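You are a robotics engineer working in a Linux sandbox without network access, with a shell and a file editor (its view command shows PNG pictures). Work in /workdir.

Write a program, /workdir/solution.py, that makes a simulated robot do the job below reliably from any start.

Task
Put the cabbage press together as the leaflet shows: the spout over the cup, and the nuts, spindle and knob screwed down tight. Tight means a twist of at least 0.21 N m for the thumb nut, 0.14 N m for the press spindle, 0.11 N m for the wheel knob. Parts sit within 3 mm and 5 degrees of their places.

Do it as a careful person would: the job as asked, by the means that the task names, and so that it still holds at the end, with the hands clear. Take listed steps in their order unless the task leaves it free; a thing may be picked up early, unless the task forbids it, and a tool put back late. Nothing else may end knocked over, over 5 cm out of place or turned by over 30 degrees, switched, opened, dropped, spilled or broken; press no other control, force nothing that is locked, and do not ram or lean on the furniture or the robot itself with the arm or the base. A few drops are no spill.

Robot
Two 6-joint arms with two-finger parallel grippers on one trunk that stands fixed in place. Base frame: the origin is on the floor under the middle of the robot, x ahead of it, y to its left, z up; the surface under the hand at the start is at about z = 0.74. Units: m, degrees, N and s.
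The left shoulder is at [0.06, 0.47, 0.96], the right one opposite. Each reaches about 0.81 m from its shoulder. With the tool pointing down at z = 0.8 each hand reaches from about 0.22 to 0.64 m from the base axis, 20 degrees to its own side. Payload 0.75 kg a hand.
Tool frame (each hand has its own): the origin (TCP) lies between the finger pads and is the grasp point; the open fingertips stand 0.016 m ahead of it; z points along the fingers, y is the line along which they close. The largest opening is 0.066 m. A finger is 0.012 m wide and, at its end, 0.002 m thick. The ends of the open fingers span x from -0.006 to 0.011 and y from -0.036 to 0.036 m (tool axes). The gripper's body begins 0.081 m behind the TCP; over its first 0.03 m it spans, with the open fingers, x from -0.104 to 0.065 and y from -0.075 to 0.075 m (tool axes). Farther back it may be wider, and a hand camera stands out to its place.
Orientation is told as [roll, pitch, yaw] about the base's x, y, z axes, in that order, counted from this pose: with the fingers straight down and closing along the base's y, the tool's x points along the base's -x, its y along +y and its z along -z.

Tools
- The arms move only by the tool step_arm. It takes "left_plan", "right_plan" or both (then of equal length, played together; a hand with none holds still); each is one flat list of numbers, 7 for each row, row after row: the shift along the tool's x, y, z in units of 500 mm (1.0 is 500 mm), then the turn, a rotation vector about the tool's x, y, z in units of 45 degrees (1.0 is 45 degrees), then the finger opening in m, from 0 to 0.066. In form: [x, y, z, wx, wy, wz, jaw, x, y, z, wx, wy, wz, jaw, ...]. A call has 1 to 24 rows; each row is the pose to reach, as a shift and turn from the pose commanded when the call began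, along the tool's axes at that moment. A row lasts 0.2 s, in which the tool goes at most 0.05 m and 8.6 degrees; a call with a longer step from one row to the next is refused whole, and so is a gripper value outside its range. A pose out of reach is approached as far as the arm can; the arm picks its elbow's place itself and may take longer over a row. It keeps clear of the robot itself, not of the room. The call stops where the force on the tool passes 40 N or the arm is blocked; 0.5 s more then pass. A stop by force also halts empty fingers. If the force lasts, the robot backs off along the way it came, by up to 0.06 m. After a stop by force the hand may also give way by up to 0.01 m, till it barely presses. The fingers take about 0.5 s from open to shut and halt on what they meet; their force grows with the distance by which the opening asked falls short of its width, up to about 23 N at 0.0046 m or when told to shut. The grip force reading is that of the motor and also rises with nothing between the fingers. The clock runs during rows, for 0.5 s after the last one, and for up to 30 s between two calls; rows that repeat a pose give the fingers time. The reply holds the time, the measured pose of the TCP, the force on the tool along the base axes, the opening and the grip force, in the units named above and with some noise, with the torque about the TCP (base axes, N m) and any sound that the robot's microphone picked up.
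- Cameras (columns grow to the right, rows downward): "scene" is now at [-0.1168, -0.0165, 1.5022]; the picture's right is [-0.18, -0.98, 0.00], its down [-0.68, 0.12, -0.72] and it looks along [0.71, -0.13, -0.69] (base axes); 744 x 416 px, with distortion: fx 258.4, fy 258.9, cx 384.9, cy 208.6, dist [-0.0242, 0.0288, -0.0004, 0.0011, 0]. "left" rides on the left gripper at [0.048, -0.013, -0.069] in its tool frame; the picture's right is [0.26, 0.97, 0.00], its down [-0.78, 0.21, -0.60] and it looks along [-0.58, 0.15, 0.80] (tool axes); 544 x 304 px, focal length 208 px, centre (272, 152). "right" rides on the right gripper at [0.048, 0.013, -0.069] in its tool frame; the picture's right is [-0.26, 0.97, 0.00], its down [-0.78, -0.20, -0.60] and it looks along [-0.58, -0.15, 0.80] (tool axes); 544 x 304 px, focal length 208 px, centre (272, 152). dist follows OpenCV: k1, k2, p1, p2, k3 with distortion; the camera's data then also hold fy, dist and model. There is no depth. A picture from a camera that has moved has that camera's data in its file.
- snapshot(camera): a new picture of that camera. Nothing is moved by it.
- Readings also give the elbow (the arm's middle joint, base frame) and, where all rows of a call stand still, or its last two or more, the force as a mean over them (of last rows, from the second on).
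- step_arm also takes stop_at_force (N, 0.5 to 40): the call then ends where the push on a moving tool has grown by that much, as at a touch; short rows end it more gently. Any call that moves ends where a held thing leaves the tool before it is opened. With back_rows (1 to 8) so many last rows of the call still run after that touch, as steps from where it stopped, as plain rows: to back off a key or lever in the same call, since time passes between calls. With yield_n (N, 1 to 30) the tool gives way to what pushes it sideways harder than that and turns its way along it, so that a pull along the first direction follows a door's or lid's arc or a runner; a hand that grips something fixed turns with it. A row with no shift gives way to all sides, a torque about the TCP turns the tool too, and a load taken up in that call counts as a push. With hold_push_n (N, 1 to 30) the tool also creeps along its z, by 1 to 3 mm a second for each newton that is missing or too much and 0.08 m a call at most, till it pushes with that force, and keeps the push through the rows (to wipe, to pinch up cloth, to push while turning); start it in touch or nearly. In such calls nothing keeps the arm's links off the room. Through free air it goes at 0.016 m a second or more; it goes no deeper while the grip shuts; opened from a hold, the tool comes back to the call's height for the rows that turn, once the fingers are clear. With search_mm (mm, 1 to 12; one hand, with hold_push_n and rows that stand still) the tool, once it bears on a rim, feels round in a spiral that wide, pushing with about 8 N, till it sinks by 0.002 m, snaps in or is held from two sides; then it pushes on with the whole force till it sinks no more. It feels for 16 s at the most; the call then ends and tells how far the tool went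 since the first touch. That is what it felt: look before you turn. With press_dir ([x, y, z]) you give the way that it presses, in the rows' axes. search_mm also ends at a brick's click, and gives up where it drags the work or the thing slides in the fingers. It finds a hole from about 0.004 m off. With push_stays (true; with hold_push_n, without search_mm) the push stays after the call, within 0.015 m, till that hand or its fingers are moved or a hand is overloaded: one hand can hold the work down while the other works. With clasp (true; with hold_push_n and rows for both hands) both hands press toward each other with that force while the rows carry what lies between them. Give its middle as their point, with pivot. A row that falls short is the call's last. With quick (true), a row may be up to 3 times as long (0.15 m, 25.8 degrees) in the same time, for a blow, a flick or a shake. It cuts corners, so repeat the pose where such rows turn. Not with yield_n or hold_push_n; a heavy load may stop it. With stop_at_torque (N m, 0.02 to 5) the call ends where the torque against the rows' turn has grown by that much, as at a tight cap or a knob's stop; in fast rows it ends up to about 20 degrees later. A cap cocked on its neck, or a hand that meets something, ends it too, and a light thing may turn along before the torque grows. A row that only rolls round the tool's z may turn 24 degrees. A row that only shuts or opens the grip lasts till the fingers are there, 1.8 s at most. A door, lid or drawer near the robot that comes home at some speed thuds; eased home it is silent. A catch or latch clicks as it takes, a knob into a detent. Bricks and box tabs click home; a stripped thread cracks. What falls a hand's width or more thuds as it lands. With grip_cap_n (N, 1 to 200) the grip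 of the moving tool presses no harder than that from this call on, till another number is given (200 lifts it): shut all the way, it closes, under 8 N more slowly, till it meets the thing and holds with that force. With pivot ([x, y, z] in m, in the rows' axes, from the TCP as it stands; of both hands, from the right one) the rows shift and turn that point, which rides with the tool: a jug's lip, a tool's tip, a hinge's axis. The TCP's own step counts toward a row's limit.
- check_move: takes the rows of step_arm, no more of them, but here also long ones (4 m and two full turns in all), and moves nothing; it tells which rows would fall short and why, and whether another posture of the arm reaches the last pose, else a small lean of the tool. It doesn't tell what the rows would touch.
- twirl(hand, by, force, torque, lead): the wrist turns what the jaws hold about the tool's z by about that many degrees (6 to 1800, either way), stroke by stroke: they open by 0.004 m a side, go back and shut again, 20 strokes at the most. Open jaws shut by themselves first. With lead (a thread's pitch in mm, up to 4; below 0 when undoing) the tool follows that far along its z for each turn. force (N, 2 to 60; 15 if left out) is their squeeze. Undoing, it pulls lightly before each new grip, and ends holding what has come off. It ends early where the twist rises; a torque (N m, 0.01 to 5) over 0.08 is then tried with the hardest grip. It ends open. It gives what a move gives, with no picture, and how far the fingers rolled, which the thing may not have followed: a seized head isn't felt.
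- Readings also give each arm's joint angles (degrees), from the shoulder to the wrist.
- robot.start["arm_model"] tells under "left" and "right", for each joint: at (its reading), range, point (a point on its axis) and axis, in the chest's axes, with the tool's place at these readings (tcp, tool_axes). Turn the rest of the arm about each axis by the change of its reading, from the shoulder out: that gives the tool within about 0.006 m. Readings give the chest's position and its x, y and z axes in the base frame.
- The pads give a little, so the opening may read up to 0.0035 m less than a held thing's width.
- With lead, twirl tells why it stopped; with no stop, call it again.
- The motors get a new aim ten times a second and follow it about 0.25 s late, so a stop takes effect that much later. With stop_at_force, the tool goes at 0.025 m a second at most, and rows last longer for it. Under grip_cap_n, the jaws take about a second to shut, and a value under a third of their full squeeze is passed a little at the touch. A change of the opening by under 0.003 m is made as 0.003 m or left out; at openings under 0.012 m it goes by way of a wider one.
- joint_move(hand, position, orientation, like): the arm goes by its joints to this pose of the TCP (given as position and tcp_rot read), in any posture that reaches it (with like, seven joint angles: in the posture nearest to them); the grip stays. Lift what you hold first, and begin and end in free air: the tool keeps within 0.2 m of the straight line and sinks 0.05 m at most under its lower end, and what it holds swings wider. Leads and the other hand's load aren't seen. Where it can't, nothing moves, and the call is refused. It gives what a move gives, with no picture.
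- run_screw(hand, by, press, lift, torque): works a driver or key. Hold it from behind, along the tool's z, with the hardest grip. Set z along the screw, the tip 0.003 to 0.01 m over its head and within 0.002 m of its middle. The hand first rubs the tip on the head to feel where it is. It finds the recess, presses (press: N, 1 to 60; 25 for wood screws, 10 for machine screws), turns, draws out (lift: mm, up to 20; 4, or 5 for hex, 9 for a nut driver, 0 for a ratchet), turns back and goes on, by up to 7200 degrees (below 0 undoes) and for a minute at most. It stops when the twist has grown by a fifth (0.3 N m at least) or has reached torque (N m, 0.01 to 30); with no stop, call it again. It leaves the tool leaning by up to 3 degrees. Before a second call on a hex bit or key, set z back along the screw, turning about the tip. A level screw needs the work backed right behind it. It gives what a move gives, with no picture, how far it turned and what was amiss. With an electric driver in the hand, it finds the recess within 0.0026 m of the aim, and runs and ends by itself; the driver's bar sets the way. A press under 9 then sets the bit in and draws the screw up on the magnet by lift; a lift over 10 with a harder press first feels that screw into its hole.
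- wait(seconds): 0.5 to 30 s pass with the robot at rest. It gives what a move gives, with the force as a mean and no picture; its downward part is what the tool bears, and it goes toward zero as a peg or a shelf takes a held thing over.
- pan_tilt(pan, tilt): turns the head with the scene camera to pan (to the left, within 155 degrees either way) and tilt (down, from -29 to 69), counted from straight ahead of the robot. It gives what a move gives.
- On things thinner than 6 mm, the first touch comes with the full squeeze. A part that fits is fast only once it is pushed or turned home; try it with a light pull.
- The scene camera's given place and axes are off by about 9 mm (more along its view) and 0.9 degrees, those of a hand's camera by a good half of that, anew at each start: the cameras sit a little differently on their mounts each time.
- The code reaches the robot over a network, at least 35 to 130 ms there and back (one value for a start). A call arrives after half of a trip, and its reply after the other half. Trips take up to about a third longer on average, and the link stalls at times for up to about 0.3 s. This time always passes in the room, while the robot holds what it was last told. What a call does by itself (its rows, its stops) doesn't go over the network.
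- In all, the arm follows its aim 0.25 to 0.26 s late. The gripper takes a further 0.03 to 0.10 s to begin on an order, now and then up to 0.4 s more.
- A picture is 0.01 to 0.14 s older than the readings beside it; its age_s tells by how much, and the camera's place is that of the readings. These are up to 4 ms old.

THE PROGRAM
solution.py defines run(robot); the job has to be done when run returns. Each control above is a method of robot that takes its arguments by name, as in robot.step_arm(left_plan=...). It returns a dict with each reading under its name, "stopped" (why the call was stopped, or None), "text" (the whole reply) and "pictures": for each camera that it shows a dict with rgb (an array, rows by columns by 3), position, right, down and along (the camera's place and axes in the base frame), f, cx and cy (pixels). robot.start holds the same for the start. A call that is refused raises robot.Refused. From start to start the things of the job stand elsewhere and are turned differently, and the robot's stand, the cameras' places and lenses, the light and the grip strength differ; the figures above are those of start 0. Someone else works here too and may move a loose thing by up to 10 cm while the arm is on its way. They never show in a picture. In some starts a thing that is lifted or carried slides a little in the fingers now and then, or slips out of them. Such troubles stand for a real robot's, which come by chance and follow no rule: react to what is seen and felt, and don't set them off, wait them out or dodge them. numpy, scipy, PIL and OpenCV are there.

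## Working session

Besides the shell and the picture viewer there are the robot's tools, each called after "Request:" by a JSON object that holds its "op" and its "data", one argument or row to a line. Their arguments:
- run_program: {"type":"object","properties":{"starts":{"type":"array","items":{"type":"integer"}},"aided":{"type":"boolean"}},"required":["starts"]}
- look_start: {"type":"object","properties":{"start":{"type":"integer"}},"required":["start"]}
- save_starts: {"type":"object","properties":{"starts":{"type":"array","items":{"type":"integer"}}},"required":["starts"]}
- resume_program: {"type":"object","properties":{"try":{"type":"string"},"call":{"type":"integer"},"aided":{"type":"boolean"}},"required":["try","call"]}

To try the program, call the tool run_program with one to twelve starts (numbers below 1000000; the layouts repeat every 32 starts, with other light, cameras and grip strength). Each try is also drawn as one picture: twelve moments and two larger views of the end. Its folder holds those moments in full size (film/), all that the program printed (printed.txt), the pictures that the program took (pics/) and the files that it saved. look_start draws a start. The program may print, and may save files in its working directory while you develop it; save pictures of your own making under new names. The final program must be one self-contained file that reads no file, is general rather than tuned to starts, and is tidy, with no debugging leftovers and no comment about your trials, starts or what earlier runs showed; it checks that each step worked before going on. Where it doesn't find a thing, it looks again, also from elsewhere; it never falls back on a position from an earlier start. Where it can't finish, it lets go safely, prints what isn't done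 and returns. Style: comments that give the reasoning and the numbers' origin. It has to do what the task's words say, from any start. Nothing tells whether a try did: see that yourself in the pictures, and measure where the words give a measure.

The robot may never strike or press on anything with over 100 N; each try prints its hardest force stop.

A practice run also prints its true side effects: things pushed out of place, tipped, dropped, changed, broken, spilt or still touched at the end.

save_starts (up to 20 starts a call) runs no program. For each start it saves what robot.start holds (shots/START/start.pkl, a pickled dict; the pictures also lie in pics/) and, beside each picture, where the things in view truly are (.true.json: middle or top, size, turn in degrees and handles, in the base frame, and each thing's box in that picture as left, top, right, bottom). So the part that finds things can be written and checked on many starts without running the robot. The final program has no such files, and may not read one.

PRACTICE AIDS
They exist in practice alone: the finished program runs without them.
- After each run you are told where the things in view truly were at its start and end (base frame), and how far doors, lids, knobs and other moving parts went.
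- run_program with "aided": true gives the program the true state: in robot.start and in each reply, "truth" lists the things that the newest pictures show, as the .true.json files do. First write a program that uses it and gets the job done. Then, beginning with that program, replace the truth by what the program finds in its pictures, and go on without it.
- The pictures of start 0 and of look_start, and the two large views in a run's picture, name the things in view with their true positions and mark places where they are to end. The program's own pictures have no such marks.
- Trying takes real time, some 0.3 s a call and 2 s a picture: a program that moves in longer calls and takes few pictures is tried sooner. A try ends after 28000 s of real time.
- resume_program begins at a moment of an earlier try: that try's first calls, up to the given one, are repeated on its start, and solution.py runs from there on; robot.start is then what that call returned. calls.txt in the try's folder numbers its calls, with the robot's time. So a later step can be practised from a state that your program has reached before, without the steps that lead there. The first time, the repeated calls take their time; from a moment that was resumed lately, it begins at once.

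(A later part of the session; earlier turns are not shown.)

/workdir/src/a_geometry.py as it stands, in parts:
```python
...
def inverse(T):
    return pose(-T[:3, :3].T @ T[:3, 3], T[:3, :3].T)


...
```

```bash
cd /workdir; cat src/j_skills.py src/k_screws.py
```

```text
from i_eyes import *

# ----------------------------------------------------------------------------
# Taking parts up and putting them in their places.
# ----------------------------------------------------------------------------

PRESS = 5 * MM                           # overtravel that makes the soft arm bear on a thing with about 3 N


class Carrying:
    """One part on its way in one hand."""

    def __init__(self, arms, eyes, name, hand):
        self.arms, self.eyes, self.world, self.name, self.hand = arms, eyes, arms.world, name, hand
        self.cameras, self.parent, self.target = [hand], None, None

    def check(self, stopped, doing):
        if stopped:
            raise Trouble(f'{doing} the {self.name}: {stopped}')

    def take(self, move, rise):
        """Grip the part and lift it straight up."""
        arms, world, name, hand = self.arms, self.world, self.name, self.hand
        arms.jaw[hand] = min(move.width + AIR, WIDE)
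        arms.travel(hand, backed_off(world.at(name) @ move.grip))
        for distance in (0.02, 0):
            if not self.eyes.look(hand, name):
                raise Trouble(f'the {name} is not where it was')
            arms.settle(hand, backed_off(world.at(name) @ move.grip, distance), across=1.5 * MM, tries=2 if distance else 4)
        self.eyes.look(hand, name)
        arms.grip(hand, 0)
        if abs(world.opening[hand] - move.width + 1 * MM) > 3.5 * MM:
            raise Trouble(f'the grip on the {name} is {world.opening[hand] / MM:.0f} mm wide')
        world.attach(name, hand)
        world.loosen(name, world.play(name, (0.7, 2, 0.7), (1, 1.5, 1)))
        self.check(arms.glide(hand, shifted(world.at(hand), rise * EZ)), 'lifting')
        self.eyes.look(hand, name)
        note('   in hand', (step_between(inverse(move.grip), world.poses[name]) / ([MM] * 3 + [DEG] * 3)).round(1))  #dev

    def foot(self):
        return self.world.poses[self.name][:3, 3]

    def goal(self):
        return self.world.at(self.parent) @ self.target

    def miss(self):
        """Where the part's foot is, seen from its goal."""
        return self.world.at(self.name)[:3, 3] - self.goal()[:3, 3]

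    def tool_for(self, height):
        return shifted(self.goal(), height * EZ) @ inverse(self.world.poses[self.name])

    def look(self):
        for camera in self.cameras:
            self.eyes.look_at_press(camera, self.name) if self.parent else self.eyes.look(camera, self.name)
        note('   AT', self.name, (self.miss() / MM).round(1), 'lean', (self.world.at(self.name)[:2, 2] / DEG).round(1)); truth_of(kind_of(self.name))  #dev

    def arrive(self, stop, parent):
        """Carry the part to above the stop's best pose for it."""
        world, goal = self.world, best_goal(stop, self.hand)
        if goal is None:
            raise Trouble(f'the {self.name} lies badly in the hand')
        self.parent, self.target = parent, inverse(world.at(parent)) @ goal
        self.arms.travel(self.hand, self.tool_for(stop.rise))
        world.loosen(self.name, world.play(self.name, (0.3, 0.1, 0.3), (0.7, 0.7, 0.3)))

    def call_watcher(self, height):
        """The other hand's camera comes to see the guide from the side."""
        if len(self.cameras) == 1 and self.eyes.face(OTHER[self.hand], self.goal()[:3, 3] + height * EZ, 0.2, 55 * DEG):
            self.cameras.append(OTHER[self.hand])

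    def line_up(self, height):
        """Bring the part over its guide, by what the cameras see."""
        for above, across in ((12 * MM, 2 * MM), (5 * MM, 1 * MM)):
            self.look()
            if self.miss()[2] > height + above - 4 * MM or above < 6 * MM:
                self.arms.settle(self.hand, self.tool_for(height + above), self.foot(), across, upward=3 * MM)

    def bear_down(self, height, within):
        """Lower the part to that height, and wiggle it while it is held up. True if it got there."""
        arms = self.arms
        self.check(arms.dip(self.hand, self.foot(), self.miss()[2] - height + PRESS), 'lowering')
        for radius in (1.2, 2.2, 3.2):
            note('   DOWN', self.name, (self.miss() / MM).round(1), 'wanted', round(height / MM, 1))  #dev
            if self.miss()[2] < height + within:
                break
            self.check(arms.wiggle(self.hand, self.foot(), self.goal()[:3, 3], radius * MM, PRESS + 1 * MM), 'wiggling')
        self.world.loosen(self.name, self.world.play(self.name, (0.5, 0.1, 0.5), (0.5, 1, 0.3)))
        self.look()
        return self.miss()[2] < height + within

    def enter(self, entry):
        """Get the part into the guide that begins that far over its goal."""
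        depth = min(entry, 4 * MM)
        for _ in range(4):
            self.line_up(entry)
            if self.bear_down(entry - depth, 2 * MM) and size(self.miss()[:2]) < (2.5 if depth else 1.5) * MM:
                return
            self.check(self.arms.dip(self.hand, self.foot(), -0.008), 'lifting')
            self.call_watcher(entry)
        raise Trouble(f'the {self.name} does not go in')

    def sink(self):
        """Lower the part along its guide, by stretches short enough that a jam stays gentle."""
        for _ in range(9):
            left = self.miss()[2]
            if left < 10 * MM:
                break
            wanted = max(left - 0.035, 5 * MM)
            self.check(self.arms.glide(self.hand, self.tool_for(wanted), 0.008), 'lowering')
            if self.miss()[2] > wanted + 8 * MM:
                self.bear_down(self.miss()[2] - 4 * MM, 1.5 * MM)
        if self.miss()[2] > 2 * MM and not self.bear_down(0, 2 * MM):
            raise Trouble(f'the {self.name} does not go all the way down')

    def release(self):
        arms, world, hand = self.arms, self.world, self.hand
        arms.relax(hand)                 # a push that is left would jerk the opening fingers
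        world.attach(self.name, None)
        arms.grip(hand, world.opening[hand] + AIR + 1 * MM)
        world.loosen(self.name, doubt(1, 1.5))
        self.check(arms.glide(hand, backed_off(world.at(hand))), 'leaving')

    def build_in(self, watched):
        """Put the part on its seat in the press, and see that it sits there."""
        world, name, entry = self.world, self.name, SEATS[self.name].entry * MM
        self.arrive(seat_stop(world, name), 'base')
        if watched:
            self.call_watcher(entry)
        self.enter(entry)
        self.sink()
        self.release()
        self.look()

    def lay_down(self, stop):
        """Put the part on the table."""
        self.arrive(stop, None)
        self.look()
        self.arms.settle(self.hand, self.tool_for(8 * MM), self.foot(), across=4 * MM, upward=3 * MM, tries=2)
        self.check(self.arms.glide(self.hand, self.tool_for(-PRESS), 0.004), 'lowering')
        self.release()
        self.world.assume(self.name, None, self.goal(), np.eye(6)[2:5], (0.3 * MM, 0.3 * DEG, 0.3 * DEG))
        self.look()


def slide(arms, eyes, goal, ways):
    """Slide the press to a goal with a hand on each rod; ways are the hands' poses along the way."""
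    world, planned = arms.world, arms.world.at('base')

    def pose_of(hand, k):
        return shifted(ways[hand][k], post_of(hand, start) - post_of(hand, planned))

    start = planned
    for hand in HANDS:
        arms.jaw[hand] = POST_OPENING
        arms.travel(hand, ways[hand][0] @ pose(-BACK_OFF * EZ))
        if 'base' not in eyes.look_at_press(hand):
            raise Trouble('the press is not where it was')
    start = world.at('base')
    for hand in HANDS:
        arms.settle(hand, pose_of(hand, 0), across=2.5 * MM, upward=5 * MM, tries=2)
        arms.jaw[hand] = 0
    arms.play({hand: [arms.aim[hand]] for hand in HANDS})
    held = {hand: world.at(hand)[:3, 3] - post_of(hand, start) for hand in HANDS}
    try:
        if min(world.opening.values()) < 3.5 * MM:
            raise Trouble('a hand has missed its rod')
        # The press takes 15 to 25 N. The soft arms lag by what they pull, so that is added and then trimmed.
        pulls = {hand: 8 * unit(ways[hand][-1, :3, 3] - ways[hand][-2, :3, 3]) for hand in HANDS}
        ends = {hand: pose(post_of(hand, goal) + held[hand], ways[hand][-1, :3, :3]) for hand in HANDS}
        stopped = arms.haul({hand: [pose_of(hand, k) for k in range(1, len(ways[hand]) - 1)] + [ends[hand]] for hand in HANDS}, 8)
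        for _ in range(5):
            misses = {hand: (ends[hand] - world.at(hand))[:3, 3] * [1, 1, 0] for hand in HANDS}
            note('   SLID', {hand: (misses[hand] / MM).round(1) for hand in HANDS}, pulls); truth_of('press base')  #dev
            if stopped or max(map(size, misses.values())) < 4 * MM:
                break
            pulls = {hand: pulls[hand] + misses[hand] * min(500, 5 / (size(misses[hand]) + 1e-6)) for hand in HANDS}
            stopped = arms.haul({hand: [ends[hand]] for hand in HANDS}, pulls)
        if stopped:
            raise Trouble(f'sliding the press: {stopped}')
    finally:
        arms.relax(*HANDS)
        left, right = (world.at(hand)[:3, 3] - held[hand] for hand in HANDS)
        now = standing(*(left + right)[:2] / 2, np.arctan2(*(left - right)[1::-1]) - np.pi / 2)
        world.loosen('base', doubt(np.array([5, 5, 0]), np.array([0, 0, 2.5])), step_between(start, now) * [1, 1, 0, 0, 0, 1])
        arms.jaw = dict.fromkeys(HANDS, POST_OPENING)
        arms.play({hand: [arms.aim[hand]] for hand in HANDS})
        for hand in HANDS:
            arms.glide(hand, world.at(hand) @ pose(-BACK_OFF * EZ))
    for hand in HANDS:
        eyes.look_at_press(hand)
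from j_skills import *

# ----------------------------------------------------------------------------
# Screwing down, by strokes of the wrist's roll with the fingers upright on the part's axis.
# ----------------------------------------------------------------------------

# Pitch and length of each thread in mm, from the parts' descent, and the task's twist in N m.
Thread = namedtuple('Thread', 'pitch length tight')
THREADS = dict(nut=Thread(1.25, 7, 0.21), spindle=Thread(6, 30, 0.14), knob=Thread(1.25, 7.5, 0.11))
STROKE = 158 * DEG                       # to either side of the roll's middle


def upright(hand, point, roll=0.0):
    """The pose with the fingers straight down at a point and the wrist's roll at that angle."""
    return pose(point, aimed(heading_to(hand, point), 0, roll))


def rolled(T, angle, pitch=0.0):
    """The rows that roll the tool from a pose, 23.5 degrees at a time, and follow a thread."""
    count = int(np.ceil(abs(angle) / (23.5 * DEG)))
    return [T @ pose(EZ * pitch * MM * part / (2 * np.pi), about(2, part)) for part in angle * np.arange(1, count + 1) / count]


class Screwing:
    """One part being screwed down by one hand."""

    def __init__(self, arms, eyes, name):
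        self.arms, self.eyes, self.world, self.name = arms, eyes, arms.world, name
        self.thread, self.hold = THREADS[kind_of(name)], HOLDS[kind_of(name)][0]
        self.seat = pose((SEATS[name].place - self.thread.length * EZ) * MM)
        self.hand = min(HANDS, key=lambda hand: range_to(hand, self.world.at(name)[:3, 3]))
        self.width = self.hold.width * MM
        self.frictions = [0.14]          # what the roll reads while it turns freely, in N m
        self.wary = 0                    # short steps still to be made after a stop by torque

    def twist(self):
        return self.arms.reading[self.hand + '_moment'][2] - np.median(self.frictions)

    def roll(self):
        return self.world.joints[self.hand][5]

    def to_go(self):
        return (self.world.at(self.name) - self.world.at('base') @ self.seat)[2, 3]

    def grip_pose(self):
        """Over the thread's axis, with the wrist wound back and the fingertips clear of what the part comes down on."""
        place = (self.world.at('base') @ self.seat)[:3, 3] + EZ * max(self.to_go() + (self.hold.height + self.hold.ahead) * MM, 21 * MM)
        return upright(self.hand, place, self.world.offsets[self.hand][5] - STROKE)

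    def turn_by(self, angle, press, **options):
        """Roll the wrist; True if the rising twist stopped it."""
        arms, hand, before = self.arms, self.hand, self.roll()
        start = arms.aim[hand] @ pose(press * EZ)
        stopped = arms.play({hand: [start] * (press > 0) + rolled(start, angle, self.thread.pitch)}, **options)
        note('   ROLL', round(angle / DEG), 'at', round(self.roll() / DEG), 'M', arms.reading[hand + '_moment'][2], round(self.twist(), 2), (stopped or '')[:60])  #dev
        if stopped and 'torque' not in stopped:
            raise Trouble(f'turning the {self.name}: {stopped}')
        sunk = (self.roll() - before) / (2 * np.pi) * self.thread.pitch
        self.world.loosen(self.name, doubt(np.array([0, 0, 0.4 * sunk]), 0), -sunk * MM * np.eye(6)[2])
        return bool(stopped)

    def stroke(self):
        """Grip and turn as far as the wrist goes; True once the part is tight."""
        arms, hand = self.arms, self.hand
        wanted = 1.6 * self.thread.tight + 0.06      # friction grows with the load, and the reading scatters
        arms.settle(hand, self.grip_pose(), across=1.5 * MM, upward=2 * MM, tries=3)
        arms.grip(hand, 0)
        if abs(self.world.opening[hand] - self.width) > 4 * MM:
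            raise Trouble(f'the grip on the {self.name} is {self.world.opening[hand] / MM:.0f} mm wide')
        press, twist, loaded = 2 * MM, 0, []     # a slight push keeps the part on its thread
        while self.roll() < STROKE - 2 * DEG:
            # A stop by torque may fail to come, and fingers that slip for long walk off the part. So the last
            # millimetres go in short steps, as do those after such a stop, with a reading at rest after each.
            free, room = (self.to_go() / MM - 1.5) / self.thread.pitch * 2 * np.pi, STROKE - self.roll()
            if free > 30 * DEG and twist < 0.07 and self.wary <= 0:
                self.wary = 3 * self.turn_by(min(free, room), press, stop_at_torque=0.05)
                press = 0
                if self.wary:
                    continue
            else:
                step = 20 if twist < 0.07 and self.wary < 3 else np.clip((wanted - twist) / 0.02, 3, 8)
                self.turn_by(min(step * DEG, room), press)
                self.wary -= 1
            press, twist = 0, self.twist()
            if abs(twist) < 0.07:
                self.frictions.append(arms.reading[hand + '_moment'][2])
            loaded = loaded + [twist] if twist > 0.07 or loaded and max(loaded) > 0.2 else []
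            if twist >= wanted:
                return True
            if len(loaded) >= 10 or loaded and twist < max(loaded) - 0.12:       # the fingers slip
                return max(loaded) >= self.thread.tight + 0.06
        return False

    def run(self):
        arms, world, hand = self.arms, self.world, self.hand
        arms.travel(OTHER[hand], PARK[OTHER[hand]])          # the camera's bracket sweeps a wide circle
        arms.jaw[hand] = self.width + 17 * MM
        arms.travel(hand, shifted(self.grip_pose(), 0.03 * EZ))
        for _ in range(int(self.thread.length / self.thread.pitch * np.pi / STROKE) + 5):
            self.eyes.look(hand, 'base', 'beam', self.name)
            note('   LEFT', self.name, round(self.to_go() / MM, 1)); truth_of(kind_of(self.name))  #dev
            tight = self.stroke()
            arms.grip(hand, self.width + 17 * MM)
            arms.regain_aim(hand)
            if tight:
                break
            back = -STROKE - self.roll()
            over = arms.straight(hand, self.grip_pose() @ pose(axes=about(2, -back)), 0.02)
            if arms.play({hand: over + rolled(over[-1], back)}):
                raise Trouble(f'the {hand} wrist was stopped while it wound back')
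        arms.glide(hand, shifted(world.at(hand), 0.04 * EZ), free=True)
        if not tight:
            raise Trouble(f'the {self.name} did not get tight')
```

```bash
cd /workdir; cat dev/mock.py dev/rec.py dev/dry.py dev/lg.sh dev/show.py
```

```text
"""mock.py LAYOUT.. : the job on a kinematic stand-in, with fits replaced by the truth. Finds crashes and planning dead ends."""
import sys; sys.path[:0]=['/workdir/dev','/workdir/src']
from rec import *
import n_job,i_eyes,m_search
from n_job import *
import dry,lay,traceback,json
class Refused(Exception): pass
def layout(s,w):
    f=f'/workdir/dev/layouts/{s%32}.pkl'
    if os.path.exists(f):
        P,front=pickle.load(open(f,'rb'))
        for n,T in P.items(): w.add(n,T,doubt(1,1))
        return front
    dry.fill(w,dry.merged(lay.things(s)),spin=np.random.default_rng(s).uniform(0,6.28)); b=w.at('base')[:3,3]; w.add('leaflet',standing(b[0]+.165,b[1]),doubt(1,1)); return b[0]-.25
class Robot:
    Refused=Refused
    def __init__(s,n):
        s.start=pickle.load(open(f'/workdir/shots/{n%32}/start.pkl','rb')); w=World(s.start); s.front=layout(n,w); s.T={k:w.at(k) for k in w.parts()}
        s.q={h:w.joints[h].copy() for h in HANDS}; s.cmd={h:tool_at(h,s.q[h]+sag(h,s.q[h],0)) for h in HANDS}; s.open=dict.fromkeys(HANDS,.066); s.held=dict.fromkeys(HANDS); s.on=set(); s.t=0; s.M=dict.fromkeys(HANDS,0.); s.wind={}; s.worst=(1,''); s.events=[]
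    def reading(s,stopped=None):
        r=dict(time_s=round(s.t,1),stopped=stopped,text=stopped or '')
        for h in HANDS:
            T=tool_at(h,s.q[h]); r[h+'_position']=T[:3,3]; r[h+'_tcp_rot']=Rotation.from_matrix(T[:3,:3]@FINGERS_DOWN).as_euler('xyz',degrees=True)
            r.update({h+'_ft_force':[0,0,0],h+'_moment':[0,0,s.M[h]],h+'_gripper_width':s.open[h],h+'_gripper_force':33 if s.held[h] else 0,h+'_joint angles':[0]*7})
        return r
    def seat(s,n): return s.T['base']@pose(np.multiply(SEATS[n].place,MM))
    def go(s,h,T):
        c,sp=joints_for(h,T); q=s.q[h]; A=tool_at(h,q)
        if joints_for(h,T)[0][4]<5*DEG: print('wrist straight')
        n=s.held[h][0] if s.held[h] else None
        for _ in range(3):
            g=sag(h,q,WEIGHT.get(kind_of(n or 'x'),0)); f=FRICTION+LOADED_FRICTION*abs(g); q=np.clip(s.q[h],c-g-f,c-g+f)
        d=q[5]-s.q[h][5]; s.q[h]=q; B=tool_at(h,q)
        if n and n!='base':
            if n in s.on and kind_of(n) in THREADS:
                th=THREADS[kind_of(n)]; z=s.T[n][2,3]-d/2/np.pi*th.pitch*MM; lo=s.seat(n)[2,3]-th.length*MM
                s.wind[n]=s.wind.get(n,0)+max(lo-z,0)/MM/th.pitch*360; s.T[n][2,3]=max(z,lo); s.M[h]=.14+min(.45,.026*s.wind[n])
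            else:
                s.T[n]=B@s.held[h][1]; near=size((s.T[n]-s.seat(n))[:2,3])<6*MM; lo=s.seat(n)[2,3] if near else resting(n,s.T[n])[2,3]-(0.004 if n=='spindle' else 0)
                if s.T[n][2,3]<lo and B[2,3]<A[2,3]+1e-4:
                    B=shifted(B,(lo-s.T[n][2,3])*EZ); s.q[h]=joints_for(h,B)[0]; s.T[n]=B@s.held[h][1]
    def jaw(s,h,j):
        T=tool_at(h,s.q[h])
        if s.held[h] and j>s.open[h]:
            n=s.held[h][0]; s.held[h]=None
            if n!='base' and n not in s.on:
                if size((s.T[n]-s.seat(n))[:2,3])<3*MM: s.T[n]=pose(s.seat(n)[:3,3],about(2,yaw_of(s.T[n]))); s.on.add(n)
                else: s.T[n]=pose((*s.T[n][:2,3],0),about(2,yaw_of(s.T[n]) if n!='spindle' else np.arctan2(s.T[n][1,2],s.T[n][0,2])))@resting(n,s.T[n])
        if not s.held[h]:
            if j<s.open[h]:
                ys=np.linspace(-s.open[h]/2,s.open[h]/2,133)
                for z in (.008,.011):
                  for x in (0,.002,-.002):
                    P=carry(T,np.c_[0*ys+x,ys,0*ys+z])
                    for n,U in s.T.items():
                        if s.held[h]: break
                        ins=np.min([so.distance(carry(inverse(U@so.frame),P)) for so in SHAPES[kind_of(n)]],0)<0
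                        if n=='base': ins=np.min([so.distance(carry(inverse(U@so.frame),carry(T,np.c_[0*ys+x,ys,0*ys+z-.006]))) for so in SHAPES['base']],0)<0
                        if ins.any() and np.ptp(ys[ins])>j:
                            post=abs(carry(inverse(s.T['base']),T[:3,3])[2]-.07)<.04 and (n=='base' or 'sleeve' in n and n in s.on)
                            s.open[h]=np.ptp(ys[ins])+.0003; s.held[h]=('base',T[:3,3]-post_of(h,s.T['base'])) if post else (n,inverse(T)@U)
                            if n in s.on and kind_of(n) not in THREADS and not post: s.on.remove(n)
            if not s.held[h]: s.open[h]=j
    def step_arm(s,left_plan=None,right_plan=None,**o):
        plans={h:np.reshape(p,(-1,7)) for h,p in (('left',left_plan),('right',right_plan)) if p is not None}; c0=dict(s.cmd); s.t+=.7
        for h,p in plans.items():
            assert len(p)<=24; Ts=[np.eye(4)]+[pose(r[:3]*.5,turn(r[3:6]*45*DEG)) for r in p]
            for A,B in zip(Ts,Ts[1:]):
                d=step_between(A,B)
                if size(d[:3])>.0501 or size(d[3:])>(24 if size(d[:3])<.001 else 8.61)*DEG: raise Refused(f'row too long {d}')
        for k in range(len(next(iter(plans.values())))):
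            s.t+=.2
            for h,p in plans.items():
                r=p[k]; s.cmd[h]=c0[h]@pose(r[:3]*.5,turn(r[3:6]*45*DEG)); s.go(h,s.cmd[h]); s.jaw(h,r[6])
                if not s.held[h] or k%2==0:
                    g=Room(None,h,{n:T for n,T in s.T.items() if not(s.held[h] and (n==s.held[h][0] or s.held[h][0]=='base' and n in s.on))}).gaps(arm_cloud(h,s.q[h],s.open[h]))
                    if g<s.worst[0]: s.worst=(float(g),f't={s.t:.0f}')
            if all(s.held[h] and s.held[h][0]=='base' for h in HANDS):
                l,r=(tool_at(h,s.q[h])[:3,3]-s.held[h][1] for h in HANDS); B=standing(*(l+r)[:2]/2,np.arctan2(*(l-r)[1::-1])-np.pi/2); D=B@inverse(s.T['base'])
                for n in ['base',*s.on]: s.T[n]=D@s.T[n]
        return s.reading()
    def joint_move(s,hand,position,orientation,like=None):
        s.cmd[hand]=pose(position,Rotation.from_euler('xyz',orientation,degrees=True).as_matrix()@FINGERS_DOWN); s.go(hand,s.cmd[hand]); s.t+=.9; return s.reading()
    def pan_tilt(s,**k): return s.reading()
def picture(s,camera): s.arms.robot.t+=.2; return None
def fit(s,camera,pic,name):
    w,R=s.world,s.arms.robot
    if name in HANDS or name not in R.T: return None
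    if camera!='scene':
        p=carry(inverse(w.at(camera+' camera')),carry(w.at(name),MIDDLE[kind_of(name)]))
        if p[2]<0 or abs(p[0]/p[2])>1.5 or abs(p[1]/p[2])>1.: return None
    if size((R.T[name]-w.at(name))[:3,3])>.02: return False
    w.loosen(name,doubt(1,1)); w.assume(name,None,R.T[name],np.eye(6),[.1*MM]*3+[.1*DEG]*3)
    for h in HANDS: w.offsets[h]*=0; w.slop[h]*=0
    w.poses[name]=inverse(w.at(w.parents[name]))@R.T[name]; return True
def survey(s):
    R=s.arms.robot; s.world.cov*=1e-6
    for n,T in R.T.items(): s.world.add(n,T.copy(),doubt(1,1))
    for h in HANDS: s.arms.play({h:s.arms.line(h,shifted(s.arms.aim[h],max(1.06-s.arms.aim[h][2,3],0)*EZ))}); s.arms.play({h:s.arms.line(h,PARK[h])})
    return R.front
def refind(s,*a):
    R=s.arms.robot
    for n,T in R.T.items():
        if n in s.world.poses and s.world.parents[n] is None: s.world.add(n,T.copy(),doubt(1,1))
Eyes.picture,Eyes.fit,Search.survey,Search.update=picture,fit,survey,refind
def one(n,verbose=False,hook=None):
    R=Robot(n); S['quiet']=not verbose; j=Job(R); acts=[]; act=j.act; t0=time.process_time()
    def rec(a):
        acts.append(f'>>({a.how[0][0,3]:.2f},{a.how[0][1,3]:.2f})' if a.what=='slide' else ('~' if a.what=='relay' else '')+f'{a.name[:2]}{a.name[-1]}:{a.how.hand[0]}{a.how.cost:.1f}')
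        if hook: hook(R,j,a)
        return act(a)
    j.act=rec
    try: j.run(); end='done' if len(R.on)==12 else 'INCOMPLETE'
    except Trouble as t: end=f'TROUBLE {t}'
    except Exception: end='CRASH '+traceback.format_exc()[-900:]
    print(n,' '.join(acts),'|',end,f't={R.t:.0f} gap={R.worst[0]*1000:.0f}@{R.worst[1]} cpu={time.process_time()-t0:.0f}',flush=True)
if __name__=='__main__':
    for n in sys.argv[1:]:
        if n!='-v': one(int(n),'-v' in sys.argv)
import sys; sys.path[:0]=['/workdir/dev','/workdir/src']
import pickle,copy,time,os,numpy as np
np.set_printoptions(precision=3,suppress=True,linewidth=200)
_f=None; S=dict(n=0,t=0.,stdout=not os.getcwd().startswith('/workdir/runs'),quiet=False,truth=None)
def note(*a):
    global _f
    if S['quiet']: return
    if S['stdout']: return print(*a)
    if _f is None: _f=open('log.txt','a')
    print(*a,file=_f,flush=True)
log=note
def note_call(arms,control,args):
    r=arms.reading; S['n']+=1; S['t']=r.get('time_s',0); hs=[h for h in('left','right') if h+'_plan' in args or args.get('hand')==h]
    o={k:(np.round(v,3).tolist() if isinstance(v,(list,float)) else v) for k,v in args.items() if not k.endswith('_plan') and k!='hand'}
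    s=' '.join(f"{h[0].upper()} n={len(args.get(h+'_plan',[]))//7} p={(arms.world.at(h)[:3,3]*1000).round(1)} F={r[h+'_ft_force']} w={r[h+'_gripper_width']*1000:.1f}/{r[h+'_gripper_force']}" for h in hs)
    if not S['stdout']:
        if control=='step_arm': S['pending']=(S['n'],hs,dict(arms.world.joints),{h:arms.world.held(h) for h in hs},bool(r['stopped']) or len(o)>0,{h:r[h+'_ft_force'] for h in hs})
    extra=[l for l in r['text'].split('\n') if l.strip() and not l.startswith(('time_s','left_','right_','chest','head','left joints','right joints','stops so far'))]
    note(f"      #{S['n']} t={S['t']} {control if control!='step_arm' else ''} {s} {o or ''} {'STOP '+r['stopped'] if r['stopped'] else ''} {' | '.join(extra)}")
def note_aim(arms):
    if not S['stdout']: pickle.dump((*S['pending'],dict(arms.aim)),open('lag.pkl','ab'))
def note_picture(world,camera,reply):
    S['n']+=1; S['truth']=reply.get('truth'); shot=reply['pictures'][camera]
    if not S['stdout']:
        import cv2
        w=copy.copy(world); w.cov=w.cov.astype(np.float32); os.makedirs('w',exist_ok=True)
        pickle.dump((w,camera,{k:v for k,v in shot.items() if k!='rgb'},S['truth']),open(f"w/{S['n']}.pkl",'wb'))
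        cv2.imwrite(f"w/{S['n']}.png",shot['rgb'][...,::-1])
    note(f"      #{S['n']} picture {camera}")
def note_fit(fit,found):
    if found is None or not fit.count: return note(f"        fit {fit.name}: out of sight")
    s=fit.step/([1e-3]*3+[np.pi/180]*3)
    note(f"        fit {fit.name}: {'ok ' if found else 'NO '} q={fit.quality:.2f} n={fit.count} sur={fit.surprise:.0f} step={s.round(1)}")
def checkpoint(job,label):
    note(f"==== {label} after call {S['n']} t={S['t']} cpu={time.process_time():.0f}")
    if not S['stdout']:
        r=job.arms.robot; job.arms.robot=job.robot=None; pickle.dump((job,S['n']),open(f"ck{S['n']}.pkl",'wb')); job.arms.robot=job.robot=r
def resume(robot,run,n):
    job,S['n']=pickle.load(open(f'/workdir/runs/{run}/ck{n}.pkl','rb')); job.arms.robot=job.robot=robot
    if not hasattr(job.arms,'roughness'): job.arms.bias={h:np.zeros(6) for h in('left','right')}; job.arms.roughness={h:np.ones(6) for h in('left','right')}
    job.__dict__.pop('hands',None)
    note('resumed',run,n,'time',robot.start.get('time_s')); return job
def truth_of(*words):
    for t in S['truth'] or []:
        if any(w in t['name'] for w in words): note('        TRUTH',t['name'],t['centre'],'yaw',t['yaw'],'tilt',t['tilt'],t['foot_top_z'],{k:v for k,v in t.items() if k not in('name','centre','yaw','tilt','foot_top_z','size','box')} or '')
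import sys; sys.path[:0]=['/workdir/dev','/workdir/src']
from rec import *
from g3_bench import *
from t2 import NAMES,tpose,merged
import lay
def fill(w,truths,sd=3,spin=None):
    sp=None
    for kind in('nut','sleeve'):
        ts=sorted([t for t in truths if NAMES.get(t['name'])==kind],key=lambda t:-t['centre'][1])
        for t,side in zip(ts,('left','right')): w.add(kind+' '+side,tpose(t),doubt(np.array([sd,sd,.2]),np.array([.1,.1,sd/2])))
    for t in truths:
        n=NAMES.get(t['name'])
        if n=='spindle' and spin is not None:
            sp=t
        elif n not in(None,'spindle','nut','sleeve'): w.add(n,tpose(t),doubt(np.array([sd,sd,.2]),np.array([.1,.1,sd/2])))
    if spin is not None and sp:
        best=None
        for a in spin+np.arange(0,6.28,.4):
            R=about(2,a)@about(1,sp['tilt']*DEG); T=pose(np.array(sp['centre'])-R[:,2]*.041,R); g=min(Room(w,floor=False).gaps(moved(T,SKIN['spindle'])),0.002)
            if best is None or g>best[0]: best=g,T
        w.add('spindle',best[1],doubt(3,5))
def dry(s,spin):
    st=pickle.load(open(f'/workdir/shots/{s}/start.pkl','rb')); w=World(st); tr=merged(lay.things(s)); fill(w,tr,spin=spin)
    b=w.at('base')[:3,3]; w.add('leaflet',standing(b[0]+0.165,b[1]),doubt(10,2))
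    for n in SEATS:
        if n not in w.poses: print(s,'missing',n); return
    B=Bench(w,b[0]-.25); todo=list(SEATS); out=f'{s} ({b[0]:.3f},{b[1]:.2f}):'; t0=time.time()
    for _ in range(40):
        if not todo and size(w.at('base')[:3,3]-b)<.035: break
        act=B.next_action(todo) if todo else B.way_home()
        if act is None: 
            out+=f' **NONE {todo[:1]}**'
            if not todo: break
            act=Action('put',todo[0],Move(0,'x',0,0,seat_stop(w,todo[0]).poses[0])); B.unfit=[]
        n,m=act.name,act.how
        if act.what=='slide': w.poses['base']=g=m[0]; out+=f' >>({g[0,3]:.2f},{g[1,3]:.2f})'
        elif act.what=='relay': w.poses[n]=m.goal; B.relays[n]+=1; out+=f' ~{n}:{m.hand[0]}{m.cost:.1f}'
        else:
            out+=f' {n[:2]}:{m.hand[0]}{m.cost:.1f}'; todo.remove(n)
            w.poses[n]=shifted(m.goal,-EZ*dict(nut=.007,spindle=.03,knob=.0075).get(kind_of(n),0)); w.attach(n,'base')
    print(out,f'[{time.time()-t0:.0f}s]',flush=True)
if __name__=='__main__':
    for s in sys.argv[1:]: dry(int(s),np.random.default_rng(int(s)).uniform(0,6.28))
#!/bin/bash
# lg.sh RUN [from-pattern] : short log
f=$(ls -d /workdir/runs/$1*/log.txt | head -1)
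awk -v p="${2:-.}" '$0~p{f=1} f' $f | grep -vE "${3:-^ +settle|fit base: ok|picture|^travel}" | sed -E 's/ +/ /g; s/t=[0-9.]+ //; s/ w=[0-9.]+\/0\.[0-9]//' | cut -c1-${4:-170}
"""show.py RUN N [N...] : draws the model (as the filter had it before the picture, or after fits with -f) over pictures"""
import sys,glob; sys.path[:0]=['/workdir/dev','/workdir/src']
from rec import *
from i_eyes import *
from mont import mont,up
def rundir(r): return sorted(glob.glob(f'/workdir/runs/{r}*'))[0]
def load(run,n):
    d=rundir(run); w,cam,shot,truth=pickle.load(open(f'{d}/w/{n}.pkl','rb')); w.cov=w.cov.astype(float)
    shot['rgb']=cv2.imread(f'{d}/w/{n}.png')[...,::-1].copy(); return w,cam,shot,truth
def overlay(w,cam,shot,s=2,names=None,im=None):
    pic=Picture(shot); im=up(shot['rgb'],s) if im is None else im
    for n in names if names is not None else w.parts()+list(HANDS):
        e=Edges(pic,w.at(cam+' camera'),w.solids(n),w.scenery(cam+' camera',n),4)
        for u in e.at: cv2.circle(im,tuple(((u+0.5)*s-0.5).round().astype(int)),1,(255,0,255) if n not in HANDS else (0,255,255),-1)
    return im
if __name__=='__main__':
    a=[x for x in sys.argv[1:] if not x.startswith('-')]; ims=[]; s=1.5 if len(a)>3 else 2
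    for n in a[1:]:
        w,cam,shot,_=load(a[0],n)
        im=up(shot['rgb'],s) if '-r' in sys.argv or cam+' camera' not in w.poses else overlay(w,cam,shot,s)
        cv2.putText(im,f'{n} {cam}',(4,16),0,.55,(255,255,0),2); ims.append(im)
    mont(ims,min(2,len(ims)))
```

```bash
cd /workdir; cp -r src bak/c8_src 2>/dev/null; python3 - <<'E'
import re
p='dev/mock.py'; s=open(p).read()
s=s.replace("""D=B@inverse(s.T['base'])
                for n in ['base',*s.on]: s.T[n]=D@s.T[n]""","""D=B@inverse(s.T['base'])
                for n in s.on: s.T[n]=D@s.T[n]
                s.T['base']=B""")
open(p,'w').write(s)
E
export OMP_NUM_THREADS=1 OPENBLAS_NUM_THREADS=1; cd dev; (python3 mock.py 15 7 &  python3 mock.py -v 0 > /tmp/m0.txt; wait); grep -vE "settle|^ +#|fit |^travel" /tmp/m0.txt | tail -40 | cut -c1-200
```

```text
15 cup:l0.2 pan:l0.2 bat:l0.0 plr:l0.6 >>(0.36,0.05) slt:r0.1 slt:r1.9 bem:r0.4 nut:l-0.0 nut:r0.1 spe:r2.6 whl:r0.5 knb:l0.2 >>(0.49,0.06) | done t=805 gap=0@t=233 cpu=35
7 cup:l0.3 pan:l0.3 bat:l-0.0 plr:l0.0 slt:r0.9 slt:l2.3 bem:l2.9 >>(0.38,0.05) nut:l0.1 nut:r1.6 spe:r2.1 whl:r0.8 knb:l0.2 >>(0.44,0.10) | done t=800 gap=1@t=209 cpu=31
   ROLL 315 at 157 M 0.14 0.0 
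   LEFT knob 5.3
   ROLL 315 at 157 M 0.14 0.0 
   LEFT knob 4.2
   ROLL 315 at 157 M 0.14 0.0 
   LEFT knob 3.1
   ROLL 315 at 157 M 0.14 0.0 
   LEFT knob 2.0
   ROLL 156 at -3 M 0.14 0.0 
   ROLL 20 at 17 M 0.14 0.0 
   ROLL 20 at 37 M 0.14 0.0 
   ROLL 20 at 57 M 0.14 0.0 
   ROLL 20 at 77 M 0.14 0.0 
   ROLL 20 at 97 M 0.14 0.0 
   ROLL 20 at 117 M 0.14 0.0 
   ROLL 20 at 137 M 0.14 0.0 
   ROLL 20 at 157 M 0.14 0.0 
   LEFT knob 0.9
   ROLL 20 at -138 M 0.14 0.0 
   ROLL 20 at -118 M 0.14 0.0 
   ROLL 20 at -98 M 0.14 0.0 
   ROLL 20 at -78 M 0.14 0.0 
   ROLL 20 at -58 M 0.14 0.0 
   ROLL 20 at -38 M 0.14 0.0 
   ROLL 20 at -18 M 0.14 0.0 
   ROLL 20 at 2 M 0.14 0.0 
   ROLL 20 at 22 M 0.14 0.0 
   ROLL 20 at 42 M 0.14 0.0 
   ROLL 20 at 62 M 0.14 0.0 
   ROLL 20 at 82 M 0.14 0.0 
   ROLL 20 at 102 M 0.14 0.0 
   ROLL 20 at 122 M 0.2959996155052588 0.16 
   ROLL 4 at 126 M 0.4000001144191708 0.26 
==== [] None after call 426 t=808.2 cpu=46
ACTION slide base [0.536 0.006 0.74 ] t 808.2
   SLID {'left': array([-12.3,  -9.1,  -0. ]), 'right': array([-7.3, -0.1, -0. ])} {'left': array([7.242, 3.399, 0.   ]), 'right': array([7.316, 3.237, 0.   ])}
   SLID {'left': array([-9.3, -7.3, -0. ]), 'right': array([-4.3, -1.7, -0. ])} {'left': array([3.217, 0.433, 0.   ]), 'right': array([3.643, 3.193, 0.   ])}
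   SLID {'left': array([ 0.4,  4. , -0. ]), 'right': array([-2.2, -2.8, -0. ])} {'left': array([-0.718, -2.65 ,  0.   ]), 'right': array([1.505, 2.361, 0.   ])}
   SLID {'left': array([ 2.1,  3.1, -0. ]), 'right': array([-1.7, -2.6, -0. ])} {'left': array([-0.506, -0.659,  0.   ]), 'right': array([0.387, 0.975, 0.   ])}
0 cup:l0.7 ~nut:r1.8 >>(0.41,-0.02) pan:l0.3 bat:l0.1 plr:r0.1 slt:r0.5 slt:r1.3 bem:r0.1 >>(0.41,-0.05) nut:l0.2 nut:r0.1 spe:r2.5 whl:r0.1 knb:l0.8 >>(0.54,0.01) | done t=863 gap=0@t=72 cpu=46
```

Request:
{"op": "run_program", "data": {
  "starts": [96,103,111,99,106,117],
  "aided": true
}}

```text
start 96: the program ran to its end; ended at 175 s after 103 calls; force stops 0; side effects: none; picture: runs/054_start96/film.png
truly, at the start (base frame, m): juice cup middle [0.361, -0.075, 0.753], turned -97.0 degrees; juice pan middle [0.408, 0.359, 0.755], turned 159.0 degrees; slatted press basket middle [0.629, 0.366, 0.771], turned -71.0 degrees; press plunger middle [0.376, -0.202, 0.772], turned -165.0 degrees; column sleeve middle [0.653, -0.148, 0.812], turned -104.0 degrees; column sleeve middle [0.639, -0.201, 0.812], turned -104.0 degrees; cross beam middle [0.5, -0.238, 0.748], turned -69.0 degrees; hand wheel middle [0.366, -0.335, 0.747], turned 2.0 degrees; thumb nut middle [0.382, 0.149, 0.747], turned -89.0 degrees; thumb nut middle [0.388, 0.076, 0.747], turned 41.0 degrees; press spindle middle [0.635, -0.055, 0.756], turned -15.0 degrees; wheel knob middle [0.654, 0.228, 0.751], turned -4.0 degrees; peg board middle [0.638, -0.206, 0.758], turned -104.0 degrees; press base middle [0.519, 0.01, 0.823], turned -90.0 degrees
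truly, at the end (base frame, m): juice cup middle [0.425, 0.003, 0.767], turned -72.0 degrees; juice pan middle [0.408, 0.359, 0.755], turned 159.0 degrees; slatted press basket middle [0.629, 0.366, 0.771], turned -71.0 degrees; press plunger middle [0.376, -0.202, 0.772], turned -165.0 degrees; column sleeve middle [0.653, -0.148, 0.812], turned -104.0 degrees; column sleeve middle [0.639, -0.201, 0.812], turned -104.0 degrees; cross beam middle [0.5, -0.238, 0.748], turned -69.0 degrees; hand wheel middle [0.366, -0.335, 0.747], turned 2.0 degrees; thumb nut middle [0.382, 0.149, 0.747], turned -89.0 degrees; thumb nut middle [0.554, -0.199, 0.747], turned -1.0 degrees; press spindle middle [0.629, -0.058, 0.754], turned -127.0 degrees; wheel knob middle [0.654, 0.228, 0.751], turned -4.0 degrees; press base middle [0.475, 0.006, 0.823], turned -88.0 degrees; peg board middle [0.638, -0.206, 0.758], turned -104.0 degrees; press leaflet middle [0.822, -0.061, 0.873], turned -91.0 degrees; red dip pot middle [0.62, 0.47, 0.762], turned -90.0 degrees
sliding the press: stopped in row 14 (right hand): the held thing left the tool; the commanded pose is now the measured one

start 103: the program ran to its end; ended at 388 s after 291 calls; force stops 0; side effects: cp base was pushed out of place; cp nut0 is still touched; picture: runs/054_start103/film.png
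truly, at the start (base frame, m): juice cup middle [0.356, 0.289, 0.753], turned 63.0 degrees; juice pan middle [0.334, 0.474, 0.755], turned -17.0 degrees; slatted press basket middle [0.497, 0.325, 0.771], turned 174.0 degrees; press plunger middle [0.276, -0.071, 0.772], turned -90.0 degrees; column sleeve middle [0.506, -0.073, 0.812], turned -83.0 degrees; column sleeve middle [0.513, -0.127, 0.812], turned -83.0 degrees; cross beam middle [0.367, -0.142, 0.748], turned -93.0 degrees; hand wheel middle [0.269, -0.185, 0.747], turned -107.0 degrees; thumb nut middle [0.559, 0.132, 0.747], turned 41.0 degrees; thumb nut middle [0.244, 0.024, 0.747], turned -93.0 degrees; press spindle middle [0.593, -0.195, 0.753], turned 23.0 degrees; wheel knob middle [0.266, 0.34, 0.751], turned 47.0 degrees; press base middle [0.419, 0.11, 0.823], turned -90.0 degrees; peg board middle [0.514, -0.132, 0.758], turned -83.0 degrees; press leaflet middle [0.706, 0.134, 0.873], turned -90.0 degrees
truly, at the end (base frame, m): juice cup middle [0.312, 0.07, 0.767], turned 41.0 degrees; juice pan middle [0.38, 0.065, 0.795], turned -92.0 degrees; slatted press basket middle [0.39, 0.065, 0.821], turned 74.0 degrees; press plunger middle [0.392, 0.066, 0.827], turned -64.0 degrees; column sleeve middle [0.394, 0.149, 0.814], turned 162.0 degrees; column sleeve middle [0.384, -0.021, 0.814], turned -109.0 degrees; cross beam middle [0.39, 0.065, 0.883], turned -94.0 degrees; hand wheel middle [0.269, -0.185, 0.747], turned -107.0 degrees; thumb nut middle [0.395, 0.149, 0.906], turned -4.0 degrees; thumb nut middle [0.244, 0.024, 0.747], turned -93.0 degrees; press spindle middle [0.593, -0.195, 0.753], turned 23.0 degrees; wheel knob middle [0.266, 0.34, 0.751], turned 47.0 degrees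; press base middle [0.363, 0.066, 0.823], turned -94.0 degrees; peg board middle [0.514, -0.134, 0.758], turned -83.0 degrees; press leaflet middle [0.706, 0.134, 0.873], turned -90.0 degrees
the nut left does not go all the way down

start 111: the program ran to its end; ended at 327 s after 222 calls; force stops 0; side effects: cp base was pushed out of place; picture: runs/054_start111/film.png
truly, at the start (base frame, m): juice cup middle [0.298, 0.052, 0.753], turned 64.0 degrees; juice pan middle [0.393, 0.332, 0.755], turned 91.0 degrees; slatted press basket middle [0.543, 0.364, 0.771], turned 18.0 degrees; press plunger middle [0.367, -0.109, 0.772], turned -85.0 degrees; column sleeve middle [0.57, -0.115, 0.812], turned -90.0 degrees; column sleeve middle [0.57, -0.17, 0.812], turned -90.0 degrees; cross beam middle [0.46, -0.185, 0.748], turned -90.0 degrees; hand wheel middle [0.37, -0.269, 0.747], turned -9.0 degrees; thumb nut middle [0.281, -0.145, 0.747], turned 47.0 degrees; thumb nut middle [0.515, 0.239, 0.747], turned 102.0 degrees; press spindle middle [0.512, -0.078, 0.754], turned -133.0 degrees; wheel knob middle [0.626, 0.269, 0.751], turned 97.0 degrees; press base middle [0.469, 0.06, 0.823], turned -90.0 degrees; peg board middle [0.57, -0.175, 0.758], turned -90.0 degrees
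truly, at the end (base frame, m): juice cup middle [0.286, 0.043, 0.767], turned 105.0 degrees; juice pan middle [0.353, 0.042, 0.795], turned -92.0 degrees; slatted press basket middle [0.364, 0.042, 0.821], turned -88.0 degrees; press plunger middle [0.365, 0.043, 0.827], turned -75.0 degrees; column sleeve middle [0.57, -0.115, 0.812], turned -90.0 degrees; column sleeve middle [0.362, -0.043, 0.814], turned -97.0 degrees; cross beam middle [0.46, -0.185, 0.748], turned -90.0 degrees; hand wheel middle [0.37, -0.269, 0.747], turned -9.0 degrees; thumb nut middle [0.281, -0.145, 0.747], turned 47.0 degrees; thumb nut middle [0.515, 0.239, 0.747], turned 102.0 degrees; press spindle middle [0.523, -0.089, 0.754], turned -43.0 degrees; wheel knob middle [0.626, 0.269, 0.751], turned 97.0 degrees; press base middle [0.337, 0.042, 0.823], turned -90.0 degrees; peg board middle [0.571, -0.175, 0.758], turned -90.0 degrees; press leaflet middle [0.778, 0.09, 0.873], turned -89.0 degrees
the sleeve right does not sit right

start 99: the program ran to its end; ended at 87 s after 47 calls; force stops 0; side effects: none; picture: runs/054_start99/film.png
truly, at the start (base frame, m): juice cup middle [0.37, 0.115, 0.753], turned 48.0 degrees; juice pan middle [0.4, 0.262, 0.755], turned 3.0 degrees; slatted press basket middle [0.603, 0.343, 0.771], turned -138.0 degrees; press plunger middle [0.395, -0.165, 0.772], turned -167.0 degrees; column sleeve middle [0.657, -0.132, 0.812], turned -92.0 degrees; column sleeve middle [0.656, -0.187, 0.812], turned -92.0 degrees; cross beam middle [0.568, -0.248, 0.748], turned -98.0 degrees; hand wheel middle [0.412, -0.302, 0.747], turned -90.0 degrees; thumb nut middle [0.539, 0.171, 0.747], turned -154.0 degrees; thumb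 nut middle [0.364, 0.023, 0.747], turned -172.0 degrees; press spindle middle [0.674, -0.355, 0.754], turned 29.0 degrees; wheel knob middle [0.42, 0.424, 0.751], turned -162.0 degrees; press base middle [0.519, 0.01, 0.823], turned -90.0 degrees; peg board middle [0.655, -0.192, 0.758], turned -92.0 degrees
truly, at the end (base frame, m): juice cup middle [0.326, 0.146, 0.753], turned 47.0 degrees; juice pan middle [0.4, 0.262, 0.755], turned 3.0 degrees; slatted press basket middle [0.603, 0.343, 0.771], turned -138.0 degrees; press plunger middle [0.395, -0.165, 0.772], turned -167.0 degrees; column sleeve middle [0.657, -0.132, 0.812], turned -92.0 degrees; column sleeve middle [0.656, -0.187, 0.812], turned -92.0 degrees; cross beam middle [0.568, -0.248, 0.748], turned -98.0 degrees; hand wheel middle [0.412, -0.302, 0.747], turned -90.0 degrees; thumb nut middle [0.539, 0.171, 0.747], turned -154.0 degrees; thumb nut middle [0.364, 0.023, 0.747], turned -172.0 degrees; press spindle middle [0.674, -0.355, 0.754], turned 29.0 degrees; wheel knob middle [0.42, 0.424, 0.751], turned -162.0 degrees; peg board middle [0.655, -0.192, 0.758], turned -92.0 degrees; press base middle [0.519, 0.01, 0.823], turned -90.0 degrees; press leaflet middle [0.816, 0.011, 0.873], turned -93.0 degrees; red dip pot middle [0.62, 0.47, 0.762], turned -90.0 degrees
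the cup is not where it was

start 106: the program ran to its end; ended at 455 s after 294 calls; force stops 0; side effects: cp base was pushed out of place; picture: runs/054_start106/film.png
truly, at the start (base frame, m): juice cup middle [0.373, 0.158, 0.753], turned -159.0 degrees; juice pan middle [0.413, 0.306, 0.755], turned -174.0 degrees; slatted press basket middle [0.573, 0.197, 0.771], turned -82.0 degrees; press plunger middle [0.379, -0.185, 0.772], turned -91.0 degrees; column sleeve middle [0.605, -0.187, 0.812], turned -89.0 degrees; column sleeve middle [0.606, -0.242, 0.812], turned -89.0 degrees; cross beam middle [0.525, -0.247, 0.748], turned -94.0 degrees; hand wheel middle [0.401, -0.313, 0.747], turned -54.0 degrees; thumb nut middle [0.378, -0.005, 0.747], turned -65.0 degrees; thumb nut middle [0.331, -0.093, 0.747], turned 94.0 degrees; press spindle middle [0.327, -0.064, 0.754], turned 98.0 degrees; wheel knob middle [0.515, 0.341, 0.751], turned 125.0 degrees; peg board middle [0.606, -0.247, 0.758], turned -89.0 degrees; press base middle [0.519, 0.01, 0.823], turned -90.0 degrees
truly, at the end (base frame, m): juice cup middle [0.337, 0.041, 0.767], turned 124.0 degrees; juice pan middle [0.405, 0.047, 0.795], turned -90.0 degrees; slatted press basket middle [0.414, 0.046, 0.821], turned -82.0 degrees; press plunger middle [0.415, 0.046, 0.827], turned 48.0 degrees; column sleeve middle [0.41, 0.131, 0.814], turned -16.0 degrees; column sleeve middle [0.419, -0.038, 0.814], turned -81.0 degrees; cross beam middle [0.525, -0.247, 0.748], turned -94.0 degrees; hand wheel middle [0.401, -0.313, 0.747], turned -54.0 degrees; thumb nut middle [0.337, 0.207, 0.747], turned -90.0 degrees; thumb nut middle [0.331, -0.093, 0.747],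 turned 94.0 degrees; press spindle middle [0.465, -0.215, 0.754], turned 10.0 degrees; wheel knob middle [0.515, 0.341, 0.751], turned 125.0 degrees; press base middle [0.389, 0.045, 0.823], turned -87.0 degrees; press leaflet middle [0.826, 0.05, 0.873], turned -89.0 degrees; red dip pot middle [0.62, 0.47, 0.762], turned -90.0 degrees; purple pot lid middle [0.447, 0.555, 0.755], turned -90.0 degrees
the sleeve left does not sit right

start 117: the program ran to its end; ended at 377 s after 258 calls; force stops 0; side effects: cp base was pushed out of place; cp column1 is still touched; picture: runs/054_start117/film.png
truly, at the start (base frame, m): juice cup middle [0.298, 0.13, 0.753], turned -107.0 degrees; juice pan middle [0.326, 0.276, 0.755], turned -8.0 degrees; slatted press basket middle [0.47, 0.323, 0.771], turned 175.0 degrees; press plunger middle [0.31, -0.093, 0.772], turned -72.0 degrees; column sleeve middle [0.575, -0.149, 0.812], turned -101.0 degrees; column sleeve middle [0.565, -0.203, 0.812], turned -101.0 degrees; cross beam middle [0.468, -0.2, 0.748], turned -92.0 degrees; hand wheel middle [0.367, -0.266, 0.747], turned 170.0 degrees; thumb nut middle [0.32, 0.015, 0.747], turned -149.0 degrees; thumb nut middle [0.395, -0.106, 0.747], turned -82.0 degrees; press spindle middle [0.625, -0.247, 0.754], turned 119.0 degrees; wheel knob middle [0.498, 0.416, 0.751], turned -70.0 degrees; press base middle [0.469, 0.06, 0.823], turned -90.0 degrees; peg board middle [0.564, -0.208, 0.758], turned -101.0 degrees; press leaflet middle [0.685, 0.131, 0.873], turned -87.0 degrees
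truly, at the end (base frame, m): juice cup middle [0.283, 0.035, 0.767], turned -48.0 degrees; juice pan middle [0.35, 0.033, 0.795], turned -90.0 degrees; slatted press basket middle [0.361, 0.033, 0.821], turned 60.0 degrees; press plunger middle [0.362, 0.032, 0.827], turned -46.0 degrees; column sleeve middle [0.574, -0.15, 0.812], turned -102.0 degrees; column sleeve middle [0.358, -0.053, 0.814], turned -98.0 degrees; cross beam middle [0.468, -0.2, 0.748], turned -92.0 degrees; hand wheel middle [0.367, -0.266, 0.747], turned 170.0 degrees; thumb nut middle [0.377, 0.228, 0.747], turned -120.0 degrees; thumb nut middle [0.395, -0.106, 0.747], turned -82.0 degrees; wheel knob middle [0.498, 0.416, 0.751], turned -70.0 degrees; press base middle [0.334, 0.033, 0.823], turned -91.0 degrees; peg board middle [0.562, -0.208, 0.758], turned -101.0 degrees; press leaflet middle [0.685, 0.131, 0.873], turned -87.0 degrees
the sleeve right does not go all the way down
```

```bash
cd /workdir; for s in 96; do echo "=== $s"; bash dev/lg.sh 054_start$s "ACTION slide" "^ +settle|picture|^travel" 230 | tail -32; done; cat runs/054_start96/printed.txt | tail -5
```

```text
=== 96
ACTION slide base [ 0.413 -0.02 0.74 ] t 149.0
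 #91 L n=24 p=[520. 136. 862.5] F=[-8.5, 4.3, 2.1] 
 #92 L n=2 p=[538. 126.5 828.4] F=[-8.2, 3.3, 3.6] 
 fit base: ok q=0.88 n=346 sur=2 step=[-0.1 -0.9 0.2 -0.1 0.2 -0.4]
 fit cup: ok q=0.53 n=87 sur=1 step=[ 0.1 0. -0.4 -0.2 -0.1 -0.1]
 #94 R n=10 p=[515.4 -76.2 839. ] F=[-6.6, -6.9, 2.4] 
 fit base: ok q=0.84 n=203 sur=2 step=[-0.5 0.6 -0.6 0.2 0.1 0.1]
 fit cup: out of sight
 #96 L n=4 p=[544.1 94.5 800.6] F=[-8.0, 4.9, 3.8] 
 #97 R n=4 p=[544.1 -75.7 812.5] F=[-8.8, -8.5, 2.6] 
 #98 L n=1 p=[544.9 94.3 800.8] F=[-4.3, 3.3, 4.6] w=7.9/22.1 R n=1 p=[544.4 -76.3 812.2] F=[-7.2, -8.2, 4.0] w=7.9/21.5 
 #99 L n=24 p=[497.1 92.6 801. ] F=[-2.3, -0.6, -1.2] w=7.9/21.6 R n=24 p=[472.1 -90.8 803.4] F=[-1.0, -0.8, 0.0] w=0.0/16.0 STOP stopped in row 14 (right hand): the held thing left the tool; the commanded pose is now the measured
 SLID {'left': array([-83.9, -27. , -0. ]), 'right': array([-59.4, -14.2, 0. ])} {'left': array([-7.815, -1.709, -0.017]), 'right': array([-7.814, -1.717, -0.016])}
 TRUTH press base [0.519, 0.01, 0.823] yaw -90.0 tilt 0 [0.74, 0.907] 
 #100 L n=1 p=[497.2 92.5 801. ] F=[0.1, -0.5, -7.3] w=7.9/22.0 R n=1 p=[472.4 -89.2 804. ] F=[0.5, 0.3, -4.0] w=0.0/16.3 
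 #101 L n=1 p=[497.3 91.7 802.7] F=[0.9, -1.6, -5.9] R n=1 p=[472.9 -89.1 804.6] F=[0.3, 1.1, -4.2] w=36.0/0.1 
 #102 L n=4 p=[496.6 119.4 838.1] F=[9.2, -4.7, -6.3] 
 #103 R n=4 p=[448. -87.2 843.1] F=[6.2, 7.3, -5.3] 
TROUBLE sliding the press: stopped in row 14 (right hand): the held thing left the tool; the commanded pose is now the measured one
sliding the press: stopped in row 14 (right hand): the held thing left the tool; the commanded pose is now the measured one
```

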